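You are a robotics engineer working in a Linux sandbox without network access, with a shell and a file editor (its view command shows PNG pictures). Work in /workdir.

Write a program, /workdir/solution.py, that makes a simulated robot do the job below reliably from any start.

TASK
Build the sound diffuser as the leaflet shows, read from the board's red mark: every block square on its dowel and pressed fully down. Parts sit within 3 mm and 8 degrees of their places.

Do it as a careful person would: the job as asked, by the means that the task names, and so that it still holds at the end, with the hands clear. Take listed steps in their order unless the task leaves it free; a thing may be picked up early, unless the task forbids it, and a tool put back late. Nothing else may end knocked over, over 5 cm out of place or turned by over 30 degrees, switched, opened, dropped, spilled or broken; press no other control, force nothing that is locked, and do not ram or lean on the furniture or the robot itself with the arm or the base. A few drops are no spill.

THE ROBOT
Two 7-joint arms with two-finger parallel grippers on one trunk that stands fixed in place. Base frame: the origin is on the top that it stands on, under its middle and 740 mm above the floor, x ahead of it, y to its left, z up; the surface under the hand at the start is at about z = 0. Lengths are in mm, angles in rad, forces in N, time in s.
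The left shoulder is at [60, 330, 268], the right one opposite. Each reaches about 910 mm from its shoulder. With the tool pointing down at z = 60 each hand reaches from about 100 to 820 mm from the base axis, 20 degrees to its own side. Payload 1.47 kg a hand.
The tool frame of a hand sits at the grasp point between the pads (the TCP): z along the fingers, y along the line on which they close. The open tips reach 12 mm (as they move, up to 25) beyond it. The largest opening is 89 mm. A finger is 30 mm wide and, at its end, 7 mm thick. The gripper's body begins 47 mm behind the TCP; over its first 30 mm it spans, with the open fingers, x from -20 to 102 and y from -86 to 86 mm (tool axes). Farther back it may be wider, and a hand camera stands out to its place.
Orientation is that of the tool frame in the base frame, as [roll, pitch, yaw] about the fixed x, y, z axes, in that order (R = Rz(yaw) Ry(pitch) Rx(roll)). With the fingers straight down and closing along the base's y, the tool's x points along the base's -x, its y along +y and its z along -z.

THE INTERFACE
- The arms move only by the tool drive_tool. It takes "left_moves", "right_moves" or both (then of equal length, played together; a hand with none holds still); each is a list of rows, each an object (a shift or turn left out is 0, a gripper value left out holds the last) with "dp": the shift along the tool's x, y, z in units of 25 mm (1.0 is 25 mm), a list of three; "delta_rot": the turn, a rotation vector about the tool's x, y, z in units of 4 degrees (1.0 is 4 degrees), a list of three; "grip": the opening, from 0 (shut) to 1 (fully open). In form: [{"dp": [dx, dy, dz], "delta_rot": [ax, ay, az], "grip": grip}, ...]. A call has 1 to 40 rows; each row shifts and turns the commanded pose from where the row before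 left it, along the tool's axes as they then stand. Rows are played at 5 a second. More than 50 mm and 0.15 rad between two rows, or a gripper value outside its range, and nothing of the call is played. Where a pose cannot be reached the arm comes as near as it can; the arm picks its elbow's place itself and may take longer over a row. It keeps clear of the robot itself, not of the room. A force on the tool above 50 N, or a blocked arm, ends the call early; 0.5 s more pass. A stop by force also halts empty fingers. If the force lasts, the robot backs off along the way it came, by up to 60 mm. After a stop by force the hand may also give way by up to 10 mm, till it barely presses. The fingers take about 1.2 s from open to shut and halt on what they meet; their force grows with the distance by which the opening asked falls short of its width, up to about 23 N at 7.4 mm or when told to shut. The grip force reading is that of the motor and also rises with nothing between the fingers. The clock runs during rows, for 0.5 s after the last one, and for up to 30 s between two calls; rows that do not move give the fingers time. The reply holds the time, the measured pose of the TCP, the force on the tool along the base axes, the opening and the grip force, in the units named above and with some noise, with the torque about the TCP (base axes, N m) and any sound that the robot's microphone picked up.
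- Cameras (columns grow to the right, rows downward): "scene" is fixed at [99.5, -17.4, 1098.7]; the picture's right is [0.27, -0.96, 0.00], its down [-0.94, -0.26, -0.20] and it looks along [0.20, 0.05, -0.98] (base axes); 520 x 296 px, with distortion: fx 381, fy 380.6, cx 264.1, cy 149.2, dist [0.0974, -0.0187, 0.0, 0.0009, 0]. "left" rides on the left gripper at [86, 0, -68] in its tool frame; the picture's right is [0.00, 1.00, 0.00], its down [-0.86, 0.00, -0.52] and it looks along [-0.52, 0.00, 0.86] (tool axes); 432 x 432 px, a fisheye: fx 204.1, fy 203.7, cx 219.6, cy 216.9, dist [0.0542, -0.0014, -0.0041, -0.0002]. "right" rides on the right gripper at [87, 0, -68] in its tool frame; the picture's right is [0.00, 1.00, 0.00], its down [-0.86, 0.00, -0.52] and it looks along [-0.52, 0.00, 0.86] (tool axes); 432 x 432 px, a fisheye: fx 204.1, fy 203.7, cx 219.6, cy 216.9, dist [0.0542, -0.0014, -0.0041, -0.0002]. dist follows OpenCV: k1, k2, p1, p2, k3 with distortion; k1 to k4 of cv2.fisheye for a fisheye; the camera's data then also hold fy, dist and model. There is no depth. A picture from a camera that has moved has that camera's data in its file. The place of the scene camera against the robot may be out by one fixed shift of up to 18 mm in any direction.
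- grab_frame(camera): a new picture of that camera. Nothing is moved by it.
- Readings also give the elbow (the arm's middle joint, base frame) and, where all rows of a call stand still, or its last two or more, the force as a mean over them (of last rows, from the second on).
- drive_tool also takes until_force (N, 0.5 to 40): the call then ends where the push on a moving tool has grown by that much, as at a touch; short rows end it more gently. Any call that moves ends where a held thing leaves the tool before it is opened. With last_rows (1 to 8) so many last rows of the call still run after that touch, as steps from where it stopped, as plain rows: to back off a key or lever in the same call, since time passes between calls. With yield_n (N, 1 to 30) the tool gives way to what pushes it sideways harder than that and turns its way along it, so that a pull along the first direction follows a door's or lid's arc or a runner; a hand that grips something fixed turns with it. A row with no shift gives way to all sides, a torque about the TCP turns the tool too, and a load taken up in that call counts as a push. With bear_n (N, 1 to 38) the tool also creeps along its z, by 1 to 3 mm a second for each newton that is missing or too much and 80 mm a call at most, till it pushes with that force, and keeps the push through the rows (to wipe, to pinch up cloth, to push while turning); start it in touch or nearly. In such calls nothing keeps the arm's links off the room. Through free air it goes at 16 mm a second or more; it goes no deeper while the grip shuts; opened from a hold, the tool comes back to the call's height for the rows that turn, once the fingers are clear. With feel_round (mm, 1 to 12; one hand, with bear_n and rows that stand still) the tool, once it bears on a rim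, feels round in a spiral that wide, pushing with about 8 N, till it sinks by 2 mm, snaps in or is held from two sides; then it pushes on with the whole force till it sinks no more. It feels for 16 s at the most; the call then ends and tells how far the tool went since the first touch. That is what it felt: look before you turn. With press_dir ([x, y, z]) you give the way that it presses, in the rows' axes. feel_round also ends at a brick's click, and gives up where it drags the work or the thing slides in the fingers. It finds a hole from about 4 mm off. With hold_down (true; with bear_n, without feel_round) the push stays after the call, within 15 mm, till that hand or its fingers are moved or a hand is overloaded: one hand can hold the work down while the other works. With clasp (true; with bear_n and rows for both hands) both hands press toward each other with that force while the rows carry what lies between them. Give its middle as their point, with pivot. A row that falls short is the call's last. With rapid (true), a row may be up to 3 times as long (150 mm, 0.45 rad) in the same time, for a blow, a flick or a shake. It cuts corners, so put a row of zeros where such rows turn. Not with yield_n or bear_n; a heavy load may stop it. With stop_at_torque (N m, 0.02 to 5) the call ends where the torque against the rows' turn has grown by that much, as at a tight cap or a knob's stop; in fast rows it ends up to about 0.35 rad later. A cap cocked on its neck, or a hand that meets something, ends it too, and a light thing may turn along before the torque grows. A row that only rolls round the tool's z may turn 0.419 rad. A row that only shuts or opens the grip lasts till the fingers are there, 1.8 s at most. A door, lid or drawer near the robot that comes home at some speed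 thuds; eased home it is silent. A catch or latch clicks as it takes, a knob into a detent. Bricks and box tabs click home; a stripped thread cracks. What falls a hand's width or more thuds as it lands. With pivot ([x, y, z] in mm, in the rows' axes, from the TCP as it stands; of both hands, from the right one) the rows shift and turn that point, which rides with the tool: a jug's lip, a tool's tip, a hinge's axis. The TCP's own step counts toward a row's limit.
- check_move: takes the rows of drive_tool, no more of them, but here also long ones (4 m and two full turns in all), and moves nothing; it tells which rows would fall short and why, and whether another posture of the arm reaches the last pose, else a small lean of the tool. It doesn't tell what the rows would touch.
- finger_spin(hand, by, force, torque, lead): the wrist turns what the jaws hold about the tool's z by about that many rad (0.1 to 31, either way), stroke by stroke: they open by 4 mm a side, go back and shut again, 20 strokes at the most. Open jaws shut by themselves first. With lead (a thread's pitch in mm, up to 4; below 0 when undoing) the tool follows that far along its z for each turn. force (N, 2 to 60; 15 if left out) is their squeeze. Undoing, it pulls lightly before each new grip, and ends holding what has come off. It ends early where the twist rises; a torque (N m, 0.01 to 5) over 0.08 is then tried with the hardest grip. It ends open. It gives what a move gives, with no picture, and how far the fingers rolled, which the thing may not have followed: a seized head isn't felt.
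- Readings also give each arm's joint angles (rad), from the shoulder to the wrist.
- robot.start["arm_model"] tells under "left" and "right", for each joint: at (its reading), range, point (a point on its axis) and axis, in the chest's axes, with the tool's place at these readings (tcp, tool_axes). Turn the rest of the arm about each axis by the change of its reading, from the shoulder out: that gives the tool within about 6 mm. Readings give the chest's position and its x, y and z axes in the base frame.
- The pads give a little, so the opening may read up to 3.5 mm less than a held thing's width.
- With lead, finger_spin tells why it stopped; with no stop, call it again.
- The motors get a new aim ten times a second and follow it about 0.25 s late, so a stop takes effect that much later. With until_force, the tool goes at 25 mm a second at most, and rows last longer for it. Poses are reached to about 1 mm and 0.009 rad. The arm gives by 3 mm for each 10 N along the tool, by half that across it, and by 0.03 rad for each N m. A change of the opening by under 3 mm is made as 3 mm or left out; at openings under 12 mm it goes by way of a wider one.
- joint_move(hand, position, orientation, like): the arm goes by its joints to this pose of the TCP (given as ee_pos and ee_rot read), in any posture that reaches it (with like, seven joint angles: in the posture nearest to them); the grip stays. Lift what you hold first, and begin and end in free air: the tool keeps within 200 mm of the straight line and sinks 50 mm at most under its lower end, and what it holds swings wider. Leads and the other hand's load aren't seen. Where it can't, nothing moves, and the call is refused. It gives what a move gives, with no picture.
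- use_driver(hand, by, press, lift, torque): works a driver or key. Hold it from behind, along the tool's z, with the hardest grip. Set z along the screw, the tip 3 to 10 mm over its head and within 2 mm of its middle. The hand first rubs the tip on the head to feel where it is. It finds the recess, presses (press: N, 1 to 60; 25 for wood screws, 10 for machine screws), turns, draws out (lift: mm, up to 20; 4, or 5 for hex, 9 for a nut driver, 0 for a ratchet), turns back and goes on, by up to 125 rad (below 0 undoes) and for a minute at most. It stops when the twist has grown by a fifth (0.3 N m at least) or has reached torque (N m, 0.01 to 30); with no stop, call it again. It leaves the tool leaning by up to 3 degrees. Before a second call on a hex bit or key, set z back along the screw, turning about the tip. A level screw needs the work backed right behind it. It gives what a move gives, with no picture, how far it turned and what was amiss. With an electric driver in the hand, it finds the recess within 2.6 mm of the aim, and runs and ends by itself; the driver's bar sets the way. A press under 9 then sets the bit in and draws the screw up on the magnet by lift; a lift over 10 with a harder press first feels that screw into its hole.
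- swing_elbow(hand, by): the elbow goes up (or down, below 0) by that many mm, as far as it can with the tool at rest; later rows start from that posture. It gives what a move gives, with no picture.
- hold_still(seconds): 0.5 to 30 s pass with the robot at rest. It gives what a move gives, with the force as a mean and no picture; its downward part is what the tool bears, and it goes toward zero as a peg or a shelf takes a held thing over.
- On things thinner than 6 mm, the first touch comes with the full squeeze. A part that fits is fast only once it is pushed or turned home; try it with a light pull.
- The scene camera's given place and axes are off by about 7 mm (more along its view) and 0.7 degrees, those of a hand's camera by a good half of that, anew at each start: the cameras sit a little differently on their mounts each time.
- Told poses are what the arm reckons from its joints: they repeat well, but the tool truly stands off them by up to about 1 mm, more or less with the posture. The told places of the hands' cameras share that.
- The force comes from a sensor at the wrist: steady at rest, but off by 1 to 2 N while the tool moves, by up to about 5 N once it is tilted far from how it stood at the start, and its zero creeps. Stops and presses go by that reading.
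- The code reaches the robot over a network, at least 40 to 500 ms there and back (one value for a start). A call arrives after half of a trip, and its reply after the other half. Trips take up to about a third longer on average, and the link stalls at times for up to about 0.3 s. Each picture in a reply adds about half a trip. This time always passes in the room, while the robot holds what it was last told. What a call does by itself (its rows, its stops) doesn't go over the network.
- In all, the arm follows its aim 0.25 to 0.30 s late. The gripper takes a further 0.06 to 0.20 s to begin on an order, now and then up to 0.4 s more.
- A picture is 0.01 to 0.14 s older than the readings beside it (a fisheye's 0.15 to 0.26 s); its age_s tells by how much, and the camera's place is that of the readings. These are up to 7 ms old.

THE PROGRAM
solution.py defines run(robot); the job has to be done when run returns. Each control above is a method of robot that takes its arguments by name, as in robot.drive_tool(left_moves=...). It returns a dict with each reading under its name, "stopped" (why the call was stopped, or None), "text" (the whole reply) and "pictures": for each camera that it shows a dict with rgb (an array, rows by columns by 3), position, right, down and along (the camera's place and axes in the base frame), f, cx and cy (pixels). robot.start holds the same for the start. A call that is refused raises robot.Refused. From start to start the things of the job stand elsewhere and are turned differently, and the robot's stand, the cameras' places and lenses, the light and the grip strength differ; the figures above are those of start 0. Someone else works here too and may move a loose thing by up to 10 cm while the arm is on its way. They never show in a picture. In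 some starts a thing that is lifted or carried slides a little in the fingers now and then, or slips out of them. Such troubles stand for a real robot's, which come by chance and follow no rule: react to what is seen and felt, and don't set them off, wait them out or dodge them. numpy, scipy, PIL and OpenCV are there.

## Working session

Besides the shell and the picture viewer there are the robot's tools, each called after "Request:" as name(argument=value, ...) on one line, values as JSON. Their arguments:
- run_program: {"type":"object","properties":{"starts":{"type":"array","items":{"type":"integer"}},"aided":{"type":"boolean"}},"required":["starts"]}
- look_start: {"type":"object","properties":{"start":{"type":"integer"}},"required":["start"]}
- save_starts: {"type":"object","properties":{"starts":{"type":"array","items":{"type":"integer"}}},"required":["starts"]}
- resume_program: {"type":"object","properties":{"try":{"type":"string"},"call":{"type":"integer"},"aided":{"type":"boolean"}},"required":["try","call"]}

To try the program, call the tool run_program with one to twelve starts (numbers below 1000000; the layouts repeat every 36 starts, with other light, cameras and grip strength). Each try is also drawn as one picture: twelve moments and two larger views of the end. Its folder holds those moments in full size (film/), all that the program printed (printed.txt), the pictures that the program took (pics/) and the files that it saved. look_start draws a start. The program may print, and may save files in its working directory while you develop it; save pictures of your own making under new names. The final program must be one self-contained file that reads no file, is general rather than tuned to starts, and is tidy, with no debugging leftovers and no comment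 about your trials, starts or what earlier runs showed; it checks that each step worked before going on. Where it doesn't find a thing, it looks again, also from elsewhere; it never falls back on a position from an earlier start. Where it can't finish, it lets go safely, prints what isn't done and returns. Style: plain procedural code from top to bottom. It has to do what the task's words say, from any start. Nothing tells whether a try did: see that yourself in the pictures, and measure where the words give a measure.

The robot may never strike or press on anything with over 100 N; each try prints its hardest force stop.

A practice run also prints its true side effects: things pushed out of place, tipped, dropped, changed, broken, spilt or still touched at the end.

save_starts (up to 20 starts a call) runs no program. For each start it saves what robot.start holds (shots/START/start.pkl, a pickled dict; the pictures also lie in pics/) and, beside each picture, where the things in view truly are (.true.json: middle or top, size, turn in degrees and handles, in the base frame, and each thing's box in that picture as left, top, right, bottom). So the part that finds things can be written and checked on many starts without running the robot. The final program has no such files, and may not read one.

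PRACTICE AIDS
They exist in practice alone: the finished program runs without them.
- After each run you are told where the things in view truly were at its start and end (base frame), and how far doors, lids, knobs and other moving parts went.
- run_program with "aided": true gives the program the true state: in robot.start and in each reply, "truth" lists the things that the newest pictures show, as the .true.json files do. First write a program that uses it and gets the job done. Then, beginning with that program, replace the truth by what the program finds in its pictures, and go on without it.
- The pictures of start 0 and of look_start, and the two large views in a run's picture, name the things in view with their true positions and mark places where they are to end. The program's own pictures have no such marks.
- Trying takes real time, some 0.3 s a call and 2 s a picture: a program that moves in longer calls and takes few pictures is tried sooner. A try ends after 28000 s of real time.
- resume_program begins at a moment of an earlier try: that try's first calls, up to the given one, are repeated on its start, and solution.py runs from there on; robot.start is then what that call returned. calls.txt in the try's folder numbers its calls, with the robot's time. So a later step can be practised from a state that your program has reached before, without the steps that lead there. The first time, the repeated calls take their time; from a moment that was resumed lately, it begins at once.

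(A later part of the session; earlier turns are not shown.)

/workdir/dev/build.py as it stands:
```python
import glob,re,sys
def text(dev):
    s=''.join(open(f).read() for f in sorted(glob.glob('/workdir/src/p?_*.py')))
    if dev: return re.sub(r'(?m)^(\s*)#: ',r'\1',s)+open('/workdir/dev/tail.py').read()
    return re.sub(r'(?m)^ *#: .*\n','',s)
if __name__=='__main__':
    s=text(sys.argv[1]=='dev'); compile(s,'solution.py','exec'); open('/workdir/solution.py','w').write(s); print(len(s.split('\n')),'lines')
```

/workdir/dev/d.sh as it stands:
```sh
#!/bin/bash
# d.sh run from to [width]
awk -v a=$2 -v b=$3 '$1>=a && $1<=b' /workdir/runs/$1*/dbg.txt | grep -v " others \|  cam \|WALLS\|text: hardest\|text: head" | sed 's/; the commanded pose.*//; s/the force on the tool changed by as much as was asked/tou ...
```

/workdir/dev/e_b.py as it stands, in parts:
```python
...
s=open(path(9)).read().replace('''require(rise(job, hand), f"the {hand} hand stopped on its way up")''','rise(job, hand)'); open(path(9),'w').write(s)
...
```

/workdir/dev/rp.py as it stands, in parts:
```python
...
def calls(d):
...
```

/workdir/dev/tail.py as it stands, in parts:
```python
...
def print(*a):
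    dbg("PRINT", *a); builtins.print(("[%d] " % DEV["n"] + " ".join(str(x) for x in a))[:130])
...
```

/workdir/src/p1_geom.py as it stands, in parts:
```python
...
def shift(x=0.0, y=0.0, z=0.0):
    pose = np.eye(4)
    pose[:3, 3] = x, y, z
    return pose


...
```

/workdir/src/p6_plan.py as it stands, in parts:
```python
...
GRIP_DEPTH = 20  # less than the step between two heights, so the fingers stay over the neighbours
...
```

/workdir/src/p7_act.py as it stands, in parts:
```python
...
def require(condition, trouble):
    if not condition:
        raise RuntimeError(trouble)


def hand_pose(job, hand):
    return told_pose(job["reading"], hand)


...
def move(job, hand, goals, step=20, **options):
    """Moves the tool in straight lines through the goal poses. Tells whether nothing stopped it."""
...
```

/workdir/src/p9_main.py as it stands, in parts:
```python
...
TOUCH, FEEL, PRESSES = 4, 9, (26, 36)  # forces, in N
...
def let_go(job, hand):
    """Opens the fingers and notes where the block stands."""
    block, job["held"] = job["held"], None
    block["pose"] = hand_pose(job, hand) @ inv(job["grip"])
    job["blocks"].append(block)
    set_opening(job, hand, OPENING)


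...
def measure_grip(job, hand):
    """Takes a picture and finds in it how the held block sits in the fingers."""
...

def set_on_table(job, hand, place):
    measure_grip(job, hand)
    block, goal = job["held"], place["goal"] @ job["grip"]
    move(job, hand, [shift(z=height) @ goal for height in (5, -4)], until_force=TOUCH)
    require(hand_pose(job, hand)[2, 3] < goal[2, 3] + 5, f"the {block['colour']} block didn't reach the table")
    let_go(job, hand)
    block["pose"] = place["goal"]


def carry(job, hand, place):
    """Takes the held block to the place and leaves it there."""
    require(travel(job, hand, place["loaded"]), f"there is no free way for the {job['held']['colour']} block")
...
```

View /workdir/v/c2.png

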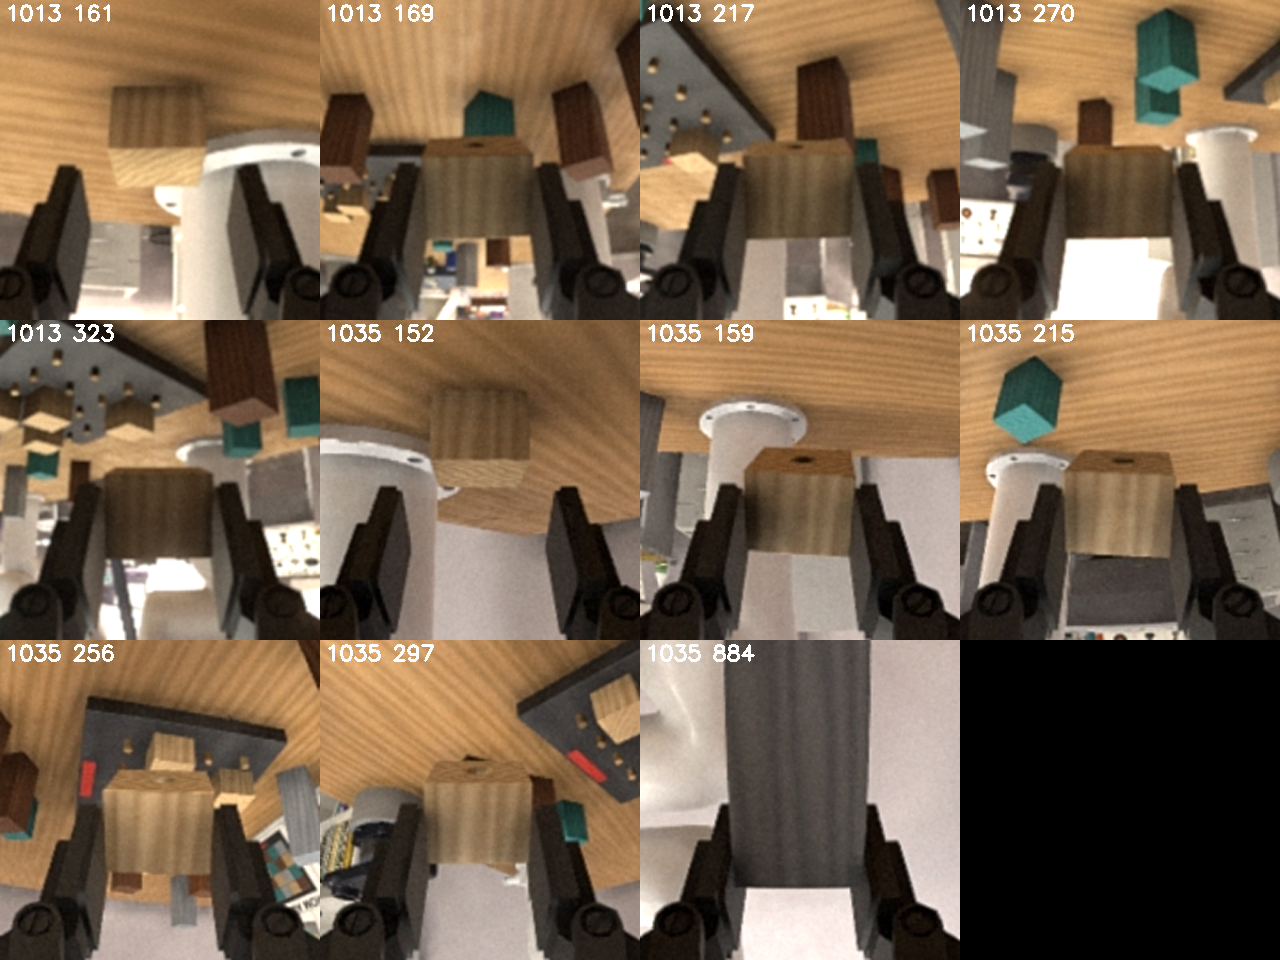

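```bash
cd /workdir && python3 - <<'E'
p='src/p9_main.py'; s=open(p).read()
old='''def set_on_table(job, hand, place):
    measure_grip(job, hand)
    block, goal = job["held"], place["goal"] @ job["grip"]
    move(job, hand, [shift(z=height) @ goal for height in (5, -4)], until_force=TOUCH)
    require(hand_pose(job, hand)[2, 3] < goal[2, 3] + 5, f"the {block['colour']} block didn't reach the table")
    let_go(job, hand)
    block["pose"] = place["goal"]
'''
new='''def set_on_table(job, hand, place):
    """Lowers the held block till it touches. One that has swung in the fingers touches early and is sought anew."""
    measure_grip(job, hand)
    block, goal = job["held"], place["goal"] @ job["grip"]
    move(job, hand, [shift(z=height) @ goal for height in (5, -4)], until_force=TOUCH)
    early = (hand_pose(job, hand) - goal)[2, 3]
    require(early < GRIP_DEPTH, f"the {block['colour']} block didn't reach the table")
    let_go(job, hand)
    block["pose"] = place["goal"]
    require(early < 5, f"the {block['colour']} block touched down early")
'''
assert old in s; open(p,'w').write(s.replace(old,new))
E
awk 'length>120' src/*.py; python3 dev/build.py dev; sed -n '/^def take_stock/,$p' src/p8_stock.py
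```

```text
    #: dbg("move", hand, goals[-1][:3, 3], "err", hand_pose(job, hand)[:3, 3] - goals[-1][:3, 3], np.degrees(rotvec(hand_pose(job, hand) @ inv(goals[-1]))), "F", job["reading"][hand + "_contact_force"], bool(job["reading"]["stopped"]))
    #: dbg("bear", force, (inv(before) @ hand_pose(job, hand))[:3, 3], "F", job["reading"][hand + "_contact_force"], job["reading"][hand + "_wrist_torque"])
            #: for b in found: dbg("FALLEN", len(close) - len(views), b["pose"][:3, 3], b["pose"][:3, 2], b["certainty"], hole_darkness(b, close, things(job)), hole_darkness(dict(b, pose=b["pose"] @ turn("x", np.pi)), close, things(job)), dbg_true(b, np.eye(4)))
    #: dbg("refit", block["colour"], block["pose"][:2, 3], "d", block["pose"][:2, 3] - before[:2, 3], np.degrees(yaw_of(inv(before) @ block["pose"])), "support", share, count, "true", dbg_true(block, views[0]["tool"]))
    #: dbg("grip", "d", block["pose"][:3, 3] - inv(job["grip"])[:3, 3], np.degrees(rotvec(block["pose"] @ job["grip"])), support(block, views, []), len(found))
    #: dbg("board d", board["pose"][:3, 3] - before[:3, 3], np.degrees(yaw_of(inv(before) @ board["pose"])), share, "true block", job["held"] and dbg_true(job["held"], view["tool"]), "board", dbg_true(board, view["tool"]))
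        #: dbg("INSERT", job["held"]["colour"], stalls, "off", (hand_pose(job, hand) - board @ goal @ job["grip"])[:3, 3] @ turn("z", yaw_of(hand_pose(job, hand)))[:3, :3], np.degrees(rotvec(hand_pose(job, hand) @ inv(board @ goal @ job["grip"]))), [s[2, 3] - 4 for s in way[:-1:2]])
    #: dbg("SEATED", block["colour"], "snaps", job["snaps"], off[:3, 3], np.degrees(yaw_of(off)), support(seen, views, [b for b in job["blocks"] if b is not block]), "true", dbg_true(block, np.eye(4)))
    #: dbg("PLAN", plan["block"]["colour"], plan["block"]["pose"][:3, 3], hand, np.degrees(lean(plan["block"]["pose"] @ plan["grip"])), plan["grip"][:3, 3], "cost", plan["cost"], "to", plan["place"]["dowel"], plan["place"]["goal"][:3, 3])
1602 lines
def take_stock(job):
    """Finds the board, the leaflet, the loose blocks and the clutter; the first time it also reads the leaflet."""
    views = look_round(job)
    cameras = list(job["cameras"].values())
    job["blocks"] = placed(job)
    note_board(job, views)
    if not job["pattern"]:
        known = [job["board"]] + [b for b in find_standing(views, "teal", [job["board"]]) if b["certainty"] > 0.05]
        fit(known[:6], views, known, ON_TABLE, (8, 8, 5, 3, 2), cameras)
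    leaflet = find_by_mark(views, new_leaflet(), placed(job))
    require(leaflet or job["pattern"], "the leaflet isn't to be seen")
    if leaflet:
        job["fixtures"] = TRUNK + [box(leaflet["pose"] @ shift(z=-90), 212, 152, 90)]
    for colour in HEIGHTS:
        note_blocks(job, views, find_standing(views, colour, things(job)), SURE)
    if not job["pattern"]:
        known = [job["board"]] + job["blocks"]
        fit(known, views, known, ON_TABLE, (3, 2, 1.5, 1.5), cameras)
        job["pattern"] = read_pattern(views, leaflet, known)
        require(job["pattern"], "the leaflet can't be read")
    note_clutter(job, views)
    #: dbg_stock(job, views)
    for colour in HEIGHTS:
        if missing(job, colour):
            note_fallen_blocks(job, views, colour)
            note_clutter(job, views)
```

Request:
run_program(starts=[1013,1035], aided=true)

```text
start 1013: the program ran to its end; ended at 1252 s after 655 calls; force stops 0; side effects: none; picture: runs/028_start1013/film.png
truly, at the start (base frame, mm): dowel board middle [343.0, -340.0, 16.0], turned -90.0 degrees; beige block middle [123.0, -255.0, 15.0], turned -168.0 degrees; beige block middle [390.0, -763.0, 15.0], turned -127.0 degrees; beige block middle [434.0, 2.0, 15.0], turned -127.0 degrees; beige block middle [432.0, -546.0, 15.0], turned 158.0 degrees; beige block middle [280.0, -638.0, 15.0], turned 2.0 degrees; teal block middle [355.0, -119.0, 28.0], turned -118.0 degrees; teal block middle [178.0, -524.0, 28.0], turned 62.0 degrees; teal block middle [158.0, -435.0, 28.0], turned -141.0 degrees; teal block middle [259.0, -142.0, 28.0], turned 170.0 degrees; teal block middle [487.0, -461.0, 28.0], turned 139.0 degrees; brown block middle [50.0, -616.0, 40.0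], turned 162.0 degrees; brown block middle [153.0, -92.0, 40.0], turned 31.0 degrees; brown block middle [93.0, -537.0, 40.0], turned -146.0 degrees; brown block middle [315.0, -526.0, 40.0], turned 91.0 degrees; brown block middle [280.0, -766.0, 40.0], turned 39.0 degrees
truly, at the end (base frame, mm): dowel board middle [342.0, -340.0, 16.0], turned -90.0 degrees; beige block middle [366.0, -416.0, 36.0], turned 180.0 degrees; beige block middle [366.0, -340.0, 36.0], turned -90.0 degrees; beige block middle [404.0, -302.0, 36.0], turned 180.0 degrees; beige block middle [328.0, -264.0, 36.0], turned 180.0 degrees; beige block middle [290.0, -378.0, 36.0], turned 90.0 degrees; teal block middle [290.0, -302.0, 49.0], turned 179.0 degrees; teal block middle [404.0, -378.0, 49.0], turned 90.0 degrees; teal block middle [328.0, -416.0, 49.0], turned -90.0 degrees; teal block middle [328.0, -340.0, 49.0], turned 90.0 degrees; teal block middle [366.0, -264.0, 49.0], turned 180.0 degrees; brown block middle [366.0, -378.0, 61.0], turned -180.0 degrees; brown block middle [404.0, -264.0, 61.0], turned 0.0 degrees; brown block middle [290.0, -416.0, 61.0], turned -90.0 degrees; brown block middle [328.0, -302.0, 61.0], turned 90.0 degrees; brown block middle [290.0, -340.0, 61.0], turned 90.0 degrees
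[172] Setback: the beige block touched down early
[655] The diffuser is built: each block is pressed home on its dowel.
clock 1252 real 1037

start 1035: the program ran to its end; ended at 1059 s after 651 calls; force stops 0; side effects: none; picture: runs/028_start1035/film.png
truly, at the start (base frame, mm): dowel board middle [345.0, -40.0, 16.0], turned -86.0 degrees; beige block middle [487.0, -140.0, 15.0], turned -160.0 degrees; beige block middle [398.0, -441.0, 15.0], turned -148.0 degrees; beige block middle [294.0, 253.0, 15.0], turned 86.0 degrees; beige block middle [392.0, -364.0, 15.0], turned 164.0 degrees; beige block middle [162.0, -329.0, 15.0], turned -44.0 degrees; teal block middle [443.0, 274.0, 28.0], turned -95.0 degrees; teal block middle [182.0, -151.0, 28.0], turned 26.0 degrees; teal block middle [245.0, 368.0, 28.0], turned 19.0 degrees; teal block middle [397.0, 353.0, 28.0], turned 180.0 degrees; teal block middle [214.0, 255.0, 28.0], turned 105.0 degrees; brown block middle [353.0, -250.0, 40.0], turned 171.0 degrees; brown block middle [384.0, 202.0, 40.0], turned -97.0 degrees; brown block middle [477.0, -238.0, 40.0], turned 81.0 degrees; brown block middle [148.0, 2.0, 40.0], turned -60.0 degrees; brown block middle [179.0, -70.0, 40.0], turned -58.0 degrees
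truly, at the end (base frame, mm): dowel board middle [345.0, -40.0, 16.0], turned -86.0 degrees; beige block middle [325.0, 35.0, 36.0], turned -86.0 degrees; beige block middle [374.0, -114.0, 36.0], turned 4.0 degrees; beige block middle [296.0, -82.0, 36.0], turned -85.0 degrees; teal block middle [363.0, 37.0, 49.0], turned -86.0 degrees; teal block middle [290.0, -6.0, 49.0], turned 4.0 degrees; teal block middle [336.0, -117.0, 49.0], turned -85.0 degrees; teal block middle [331.0, -41.0, 49.0], turned 94.0 degrees; teal block middle [409.0, -73.0, 49.0], turned 94.0 degrees; brown block middle [371.0, -76.0, 61.0], turned -175.0 degrees; brown block middle [401.0, 40.0, 61.0], turned -86.0 degrees; brown block middle [298.0, -120.0, 61.0], turned 95.0 degrees; brown block middle [293.0, -44.0, 61.0], turned -86.0 degrees; brown block middle [328.0, -3.0, 61.0], turned 4.0 degrees; grey block middle [333.0, -79.0, 74.0], turned 95.0 degrees; grey block middle [287.0, 32.0, 74.0], turned 95.0 degrees
[163] Setback: the beige block touched down early
[651] The diffuser is built: each block is pressed home on its dowel.
clock 1058 real 983
```

Request:
run_program(starts=[1027,1024,1025], aided=true)

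```text
start 1027: the program ran to its end; ended at 1414 s after 730 calls; force stops 0; side effects: none; picture: runs/029_start1027/film.png
truly, at the start (base frame, mm): dowel board middle [274.0, 114.0, 16.0], turned 167.0 degrees; beige block middle [515.0, 362.0, 15.0], turned -176.0 degrees; beige block middle [449.0, 36.0, 15.0], turned -79.0 degrees; beige block middle [493.0, 490.0, 15.0], turned 61.0 degrees; beige block middle [444.0, -79.0, 15.0], turned 93.0 degrees; beige block middle [284.0, -273.0, 15.0], turned 100.0 degrees; teal block middle [164.0, 380.0, 28.0], turned 9.0 degrees; teal block middle [456.0, -256.0, 28.0], turned -31.0 degrees; teal block middle [225.0, 431.0, 28.0], turned 11.0 degrees; teal block middle [302.0, 467.0, 28.0], turned 22.0 degrees; teal block middle [444.0, 376.0, 28.0], turned 27.0 degrees; brown block middle [544.0, -160.0, 40.0], turned -128.0 degrees; brown block middle [394.0, 478.0, 40.0], turned -157.0 degrees; brown block middle [175.0, -54.0, 40.0], turned -82.0 degrees; brown block middle [213.0, -163.0, 40.0], turned -137.0 degrees; brown block middle [478.0, -194.0, 40.0], turned 80.0 degrees
truly, at the end (base frame, mm): dowel board middle [274.0, 114.0, 16.0], turned 167.0 degrees; beige block middle [194.0, 109.0, 36.0], turned 77.0 degrees; beige block middle [351.0, 110.0, 36.0], turned -103.0 degrees; beige block middle [268.0, 91.0, 36.0], turned -14.0 degrees; beige block middle [249.0, 174.0, 36.0], turned 77.0 degrees; beige block middle [296.0, 45.0, 36.0], turned 167.0 degrees; teal block middle [203.0, 146.0, 49.0], turned -14.0 degrees; teal block middle [277.0, 128.0, 49.0], turned 76.0 degrees; teal block middle [222.0, 63.0, 49.0], turned -14.0 degrees; teal block middle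 [323.0, 156.0, 49.0], turned -104.0 degrees; teal block middle [342.0, 73.0, 49.0], turned -14.0 degrees; brown block middle [212.0, 183.0, 61.0], turned -103.0 degrees; brown block middle [286.0, 165.0, 61.0], turned 166.0 degrees; brown block middle [314.0, 119.0, 61.0], turned -14.0 degrees; brown block middle [333.0, 36.0, 61.0], turned -103.0 degrees; brown block middle [231.0, 100.0, 61.0], turned 167.0 degrees
[139] Setback: the beige block isn't where it was
[730] The diffuser is built: each block is pressed home on its dowel.
clock 1414 real 961

start 1024: the program ran to its end; ended at 1251 s after 769 calls; force stops 0; side effects: none; picture: runs/029_start1024/film.png
truly, at the start (base frame, mm): dowel board middle [263.0, -45.0, 16.0], turned 8.0 degrees; beige block middle [398.0, 187.0, 15.0], turned -53.0 degrees; beige block middle [469.0, -339.0, 15.0], turned 57.0 degrees; beige block middle [427.0, 318.0, 15.0], turned -61.0 degrees; beige block middle [177.0, -436.0, 15.0], turned 19.0 degrees; beige block middle [382.0, -457.0, 15.0], turned -63.0 degrees; teal block middle [195.0, 315.0, 28.0], turned -66.0 degrees; teal block middle [404.0, -306.0, 28.0], turned -178.0 degrees; teal block middle [456.0, 48.0, 28.0], turned 136.0 degrees; teal block middle [154.0, 119.0, 28.0], turned -1.0 degrees; teal block middle [381.0, 104.0, 28.0], turned -57.0 degrees; brown block middle [303.0, -314.0, 40.0], turned -43.0 degrees; brown block middle [480.0, -87.0, 40.0], turned -92.0 degrees; brown block middle [432.0, -250.0, 40.0], turned -97.0 degrees; brown block middle [243.0, -216.0, 40.0], turned 178.0 degrees; brown block middle [433.0, -172.0, 40.0], turned 174.0 degrees
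truly, at the end (base frame, mm): dowel board middle [263.0, -45.0, 16.0], turned 8.0 degrees; beige block middle [217.0, 11.0, 36.0], turned -82.0 degrees; beige block middle [335.0, -11.0, 36.0], turned 98.0 degrees; beige block middle [308.0, -92.0, 36.0], turned -83.0 degrees; beige block middle [190.0, -70.0, 36.0], turned -173.0 degrees; beige block middle [260.0, -22.0, 36.0], turned 8.0 degrees; teal block middle [340.0, -49.0, 49.0], turned -172.0 degrees; teal block middle [232.0, -102.0, 49.0], turned -172.0 degrees; teal block middle [265.0, -59.0, 49.0], turned 98.0 degrees; teal block middle [185.0, -32.0, 49.0], turned 8.0 degrees; teal block middle [292.0, 21.0, 49.0], turned 8.0 degrees; brown block middle [179.0, 6.0, 61.0], turned 8.0 degrees; brown block middle [270.0, -97.0, 61.0], turned -82.0 degrees; brown block middle [345.0, -87.0, 61.0], turned -82.0 degrees; brown block middle [227.0, -64.0, 61.0], turned -173.0 degrees; brown block middle [298.0, -17.0, 61.0], turned -173.0 degrees
[510] Setback: the right arm stopped on its way: stopped (right hand): the held thing left the tool; the commanded pose is now the
[567] Setback: the left hand stopped on its way up
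[769] The diffuser is built: each block is pressed home on its dowel.
clock 1251 real 944

start 1025: the program ran to its end; ended at 1473 s after 744 calls; force stops 0; side effects: none; picture: runs/029_start1025/film.png
truly, at the start (base frame, mm): dowel board middle [345.0, -10.0, 16.0], turned -90.0 degrees; beige block middle [320.0, 172.0, 15.0], turned 99.0 degrees; beige block middle [485.0, -196.0, 15.0], turned -100.0 degrees; beige block middle [470.0, 205.0, 15.0], turned 21.0 degrees; beige block middle [474.0, -333.0, 15.0], turned 95.0 degrees; beige block middle [259.0, -226.0, 15.0], turned -31.0 degrees; teal block middle [179.0, -25.0, 28.0], turned -66.0 degrees; teal block middle [291.0, -324.0, 28.0], turned -83.0 degrees; teal block middle [542.0, 199.0, 28.0], turned 138.0 degrees; teal block middle [199.0, 126.0, 28.0], turned 105.0 degrees; teal block middle [308.0, 351.0, 28.0], turned -3.0 degrees; brown block middle [493.0, -12.0, 40.0], turned -83.0 degrees; brown block middle [379.0, 260.0, 40.0], turned 135.0 degrees; brown block middle [392.0, -286.0, 40.0], turned -99.0 degrees; brown block middle [155.0, -105.0, 40.0], turned 12.0 degrees; brown block middle [376.0, -458.0, 40.0], turned -15.0 degrees
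truly, at the end (base frame, mm): dowel board middle [345.0, -10.0, 16.0], turned -90.0 degrees; beige block middle [331.0, 66.0, 36.0], turned 90.0 degrees; beige block middle [294.0, -48.0, 36.0], turned -90.0 degrees; beige block middle [370.0, -86.0, 36.0], turned 91.0 degrees; teal block middle [369.0, 66.0, 49.0], turned 1.0 degrees; teal block middle [332.0, -86.0, 49.0], turned 0.0 degrees; teal block middle [293.0, 28.0, 49.0], turned 90.0 degrees; brown block middle [293.0, -10.0, 61.0], turned -89.0 degrees; brown block middle [407.0, 67.0, 61.0], turned 91.0 degrees; brown block middle [331.0, 28.0, 61.0], turned -90.0 degrees; brown block middle [370.0, -48.0, 61.0], turned 0.0 degrees; brown block middle [294.0, -86.0, 61.0], turned 90.0 degrees; grey block middle [407.0, -9.0, 74.0], turned -90.0 degrees; grey block middle [369.0, 28.0, 74.0], turned -180.0 degrees; grey block middle [332.0, -48.0, 74.0], turned -90.0 degrees; grey block middle [408.0, -85.0, 74.0], turned 90.0 degrees
[266] Setback: the teal block isn't where it was
[300] note: not taken teal False
[311] Setback: there is no free way for the teal block
[744] The diffuser is built: each block is pressed home on its dowel.
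clock 1473 real 1247
```

```bash
cd /workdir; for r in runs/02[3589]_*; do echo -n "$r "; grep -h "board d" $r/dbg.txt | sed 's/.*\] [-0-9.]* \([0-9.]*\) true block.*/\1/' | sort -n | head -4 | tr '\n' ' '; echo; done; dev/d.sh 029_start1025 295 312 220; grep -n "def fit_board" -A22 src/*.py
```

```text
runs/023_start102 0.67 0.69 0.78 0.79 
runs/023_start103 0.73 0.75 0.77 0.78 
runs/023_start104 0.72 0.76 0.76 0.77 
runs/023_start105 0.73 0.75 0.77 0.77 
runs/023_start106 0.73 0.76 0.77 0.77 
runs/023_start107 0.78 0.78 0.79 0.79 
runs/025_start1017 0.77 0.78 0.79 0.80 
runs/025_start1035 0.75 0.77 0.78 0.79 
runs/025_start1038 0.66 0.68 0.78 0.80 
runs/028_start1013 0.76 0.76 0.76 0.77 
runs/028_start1035 0.72 0.76 0.79 0.79 
runs/029_start1024 0.76 0.76 0.78 0.79 
runs/029_start1025 0.76 0.76 0.76 0.77 
runs/029_start1027 0.75 0.77 0.78 0.78 
295 p62 534s travel left [291.83 144.21 320.00] [0.68 -0.62 0.00 2.33 -0.00 1.44 -1.94] dq 0.01 None
298 p63 538s travel left [411.83 314.21 320.00] [0.04 -0.43 0.00 2.19 0.00 1.38 -2.57] dq 0.02 None
300 p64 539s MARKS [0.58 0.24 0.09 0.07]
300 p64 539s STOCK 10 board [344.80 -9.70] -89.65 placed 8 blocks 20 clutter 51233
300 p64 539s     ((teal 325 -275 0.53) (teal 541 198 0.53) (brown 154 -105 0.57) (brown 378 260 0.51) (brown 492 -12 0.45) (brown 391 -285 0.45) (brown 375 -457 0.38) (grey 244 317 0.48) (grey 135 208 0.44) (grey 346 -20
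300 p64 539s PLAN teal [325.93 -275.72 27.50] left 12.00 [-2.97 -0.00 34.36] cost 2.11 to 9 [330.80 -9.79 48.92]
300 p64 539s NO ROUTE left [0.07 -0.43 -0.02 2.20 -0.01 1.38 -2.57] [1.24 0.71 -0.01 1.20 -0.21 1.22 -1.58]
300 p64 539s PRINT note: not taken teal False
300 p64 539s PLAN teal [541.98 198.70 27.50] left 12.00 [2.97 0.00 34.36] cost 2.22 to 17 [331.26 -85.79 48.92]
301 p64 574s travel left [543.95 200.92 173.50] [0.20 0.24 -0.02 1.90 0.20 1.13 0.93] dq 0.05 None
302 p64 574s   text: every row is in reach
304 p65 576s refit teal [542.51 199.20] d [0.52 0.50] -0.69 support 1.00 64 true [0.58 0.25 0.39]
305 p65 580s move left [544.51 201.39 96.86] err [0.09 0.01 -0.46] [0.16 -0.03 0.20] F (0.50 0.00 0.40) False
307 p66 581s refit teal [542.42 199.13] d [-0.09 -0.07] 0.30 support 1.00 64 true [0.47 0.22 0.41]
308 p66 584s move left [544.40 201.34 61.86] err [-0.10 -0.24 -0.26] [-0.19 0.44 -0.12] F (0.50 -0.10 0.70) False
309 p66 586s closed 36.80 (0.50 0.30 0.70)
310 p66 588s move left [544.30 201.20 68.90] err [-0.20 -0.30 -0.10] [0.00 -0.00 0.00] F (0.20 -0.10 0.20) False
310 p66 588s PULL 0.10 0.50
311 p66 590s move left [544.10 200.90 211.99] err [-0.90 0.80 -0.29] [-0.09 0.08 -0.00] F (0.40 0.10 -0.20) False
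311 p66 590s NO ROUTE left [0.20 0.20 -0.02 1.83 0.20 1.24 0.94] [0.91 0.20 0.00 1.82 0.17 1.25 0.85]
311 p66 590s PRINT Setback: there is no free way for the teal block
src/p8_stock.py:42:def fit_board(job, views, reaches):
src/p8_stock.py-43-    for reach in reaches:
src/p8_stock.py-44-        whole = assembly(job)
src/p8_stock.py-45-        fit([whole], views, job["blocks"], LEVEL, [reach])
src/p8_stock.py-46-        put_board(job, whole["pose"])
src/p8_stock.py-47-    return support(assembly(job), views, job["blocks"])[0]
src/p8_stock.py-48-
src/p8_stock.py-49-
src/p8_stock.py-50-def note_walls(job, views):
src/p8_stock.py-51-    """Puts the walls where the table is seen to end. Returns the y of the right one."""
src/p8_stock.py-52-    back, right = table_ends(views)
src/p8_stock.py-53-    arm = robot_shape("right", joints(job, "right"), OPENING)
src/p8_stock.py-54-    back, right = max(back - 15, (arm[:, 0] + arm[:, 3]).max()), min(right + 15, (arm[:, 1] - arm[:, 3]).min())
src/p8_stock.py-55-    job["room"] = room_boxes(back, right)
src/p8_stock.py-56-    job["rest"] = {hand: rest_posture(job, hand) for hand in HANDS}
src/p8_stock.py-57-    #: dbg("WALLS", back, right)
src/p8_stock.py-58-    return right
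src/p8_stock.py-59-
src/p8_stock.py-60-
src/p8_stock.py-61-def look_round(job):
src/p8_stock.py-62-    """Pictures of the whole table from both hands, each time from other places."""
src/p8_stock.py-63-    aside = shift(*35 * np.sin(job["surveys"] * np.array([2.0, 4.5])))
src/p8_stock.py-64-    job["surveys"] += 1
```

```bash
cd /workdir && python3 - <<'E'
import cv2,glob,numpy as np
T=[]
for run in ('026_start1027',):
    L=[l.split() for l in open('runs/%s/calls.txt'%run) if l[0].isdigit()]
    names={int(l[0]):l[3] for l in L}
    grabs=[k for k in names if names[k]=='grab_frame']
    ks=[k for k in grabs if names.get(k+1)=='hold_still' and names.get(k+2)!='grab_frame']
    pics=sorted([f for f in glob.glob('runs/%s/pics/*.png'%run) if not f.split('/')[-1].startswith('000')],key=lambda f:int(f.split('/')[-1].split('_')[0]))
    print(run,ks,len(grabs),len(pics))
    for k in ks[-3:]:
        a=cv2.imread(pics[grabs.index(k)])
        a=cv2.resize(np.clip(a*1.3,0,255).astype(np.uint8),(560,560),interpolation=cv2.INTER_CUBIC); cv2.putText(a,run[-4:]+' %d'%k,(5,20),0,0.7,(255,255,255),2); T.append(a)
cv2.imwrite('v/c3.png',np.hstack(T))
E
```

```text
026_start1027 [4, 147, 415, 734, 936] 213 213
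```

View /workdir/v/c3.png

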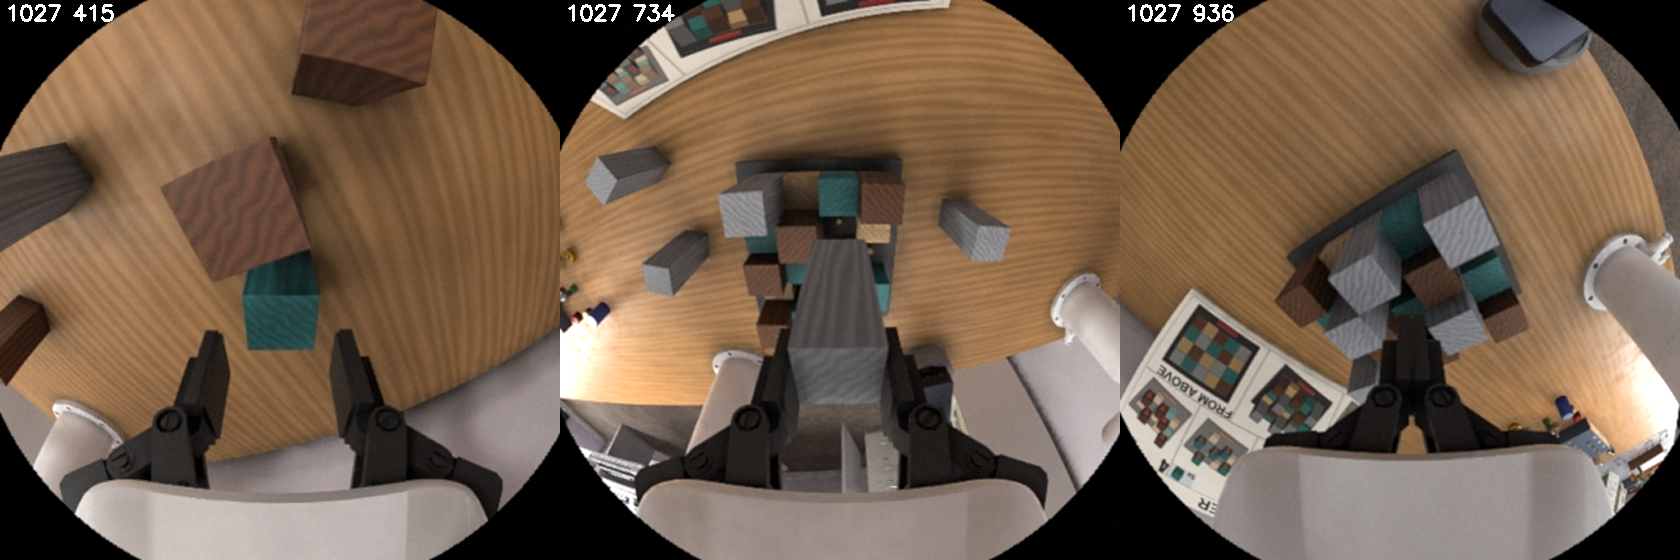

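```bash
cd /workdir && python3 dev/build.py final && cp solution.py /tmp/solution_030.py && diff /tmp/solution_024.py solution.py; awk 'length>120' solution.py | wc -l; grep -n "dbg\|DEV\|truth\|open(\|pickle" solution.py; sed -n 1,22p solution.py
```

```text
1515 lines
1348a1349
>     """Lowers the held block till it touches. One that has swung in the fingers touches early and is sought anew."""
1352c1353,1354
<     require(hand_pose(job, hand)[2, 3] < goal[2, 3] + 5, f"the {block['colour']} block didn't reach the table")
---
>     early = (hand_pose(job, hand) - goal)[2, 3]
>     require(early < GRIP_DEPTH, f"the {block['colour']} block didn't reach the table")
1354a1357
>     require(early < 5, f"the {block['colour']} block touched down early")
0
"""Builds the sound diffuser: reads the leaflet, then sets each block on its dowel, the shortest first.

Lengths are in mm, angles in rad. A pose is a 4 x 4 matrix. A thing is a dict with the pose of its
middle and its half sizes. All that is known about the robot and the table is kept in the dict `job`.
"""
import itertools

import cv2
import numpy as np
from numpy.linalg import inv, norm
from scipy import ndimage
from scipy.spatial import KDTree
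from scipy.spatial.distance import cdist
from scipy.spatial.transform import Rotation

HANDS = ("left", "right")
OTHER = {"left": "right", "right": "left"}


# ---------------------------------------------------------------- geometry

def shift(x=0.0, y=0.0, z=0.0):
```

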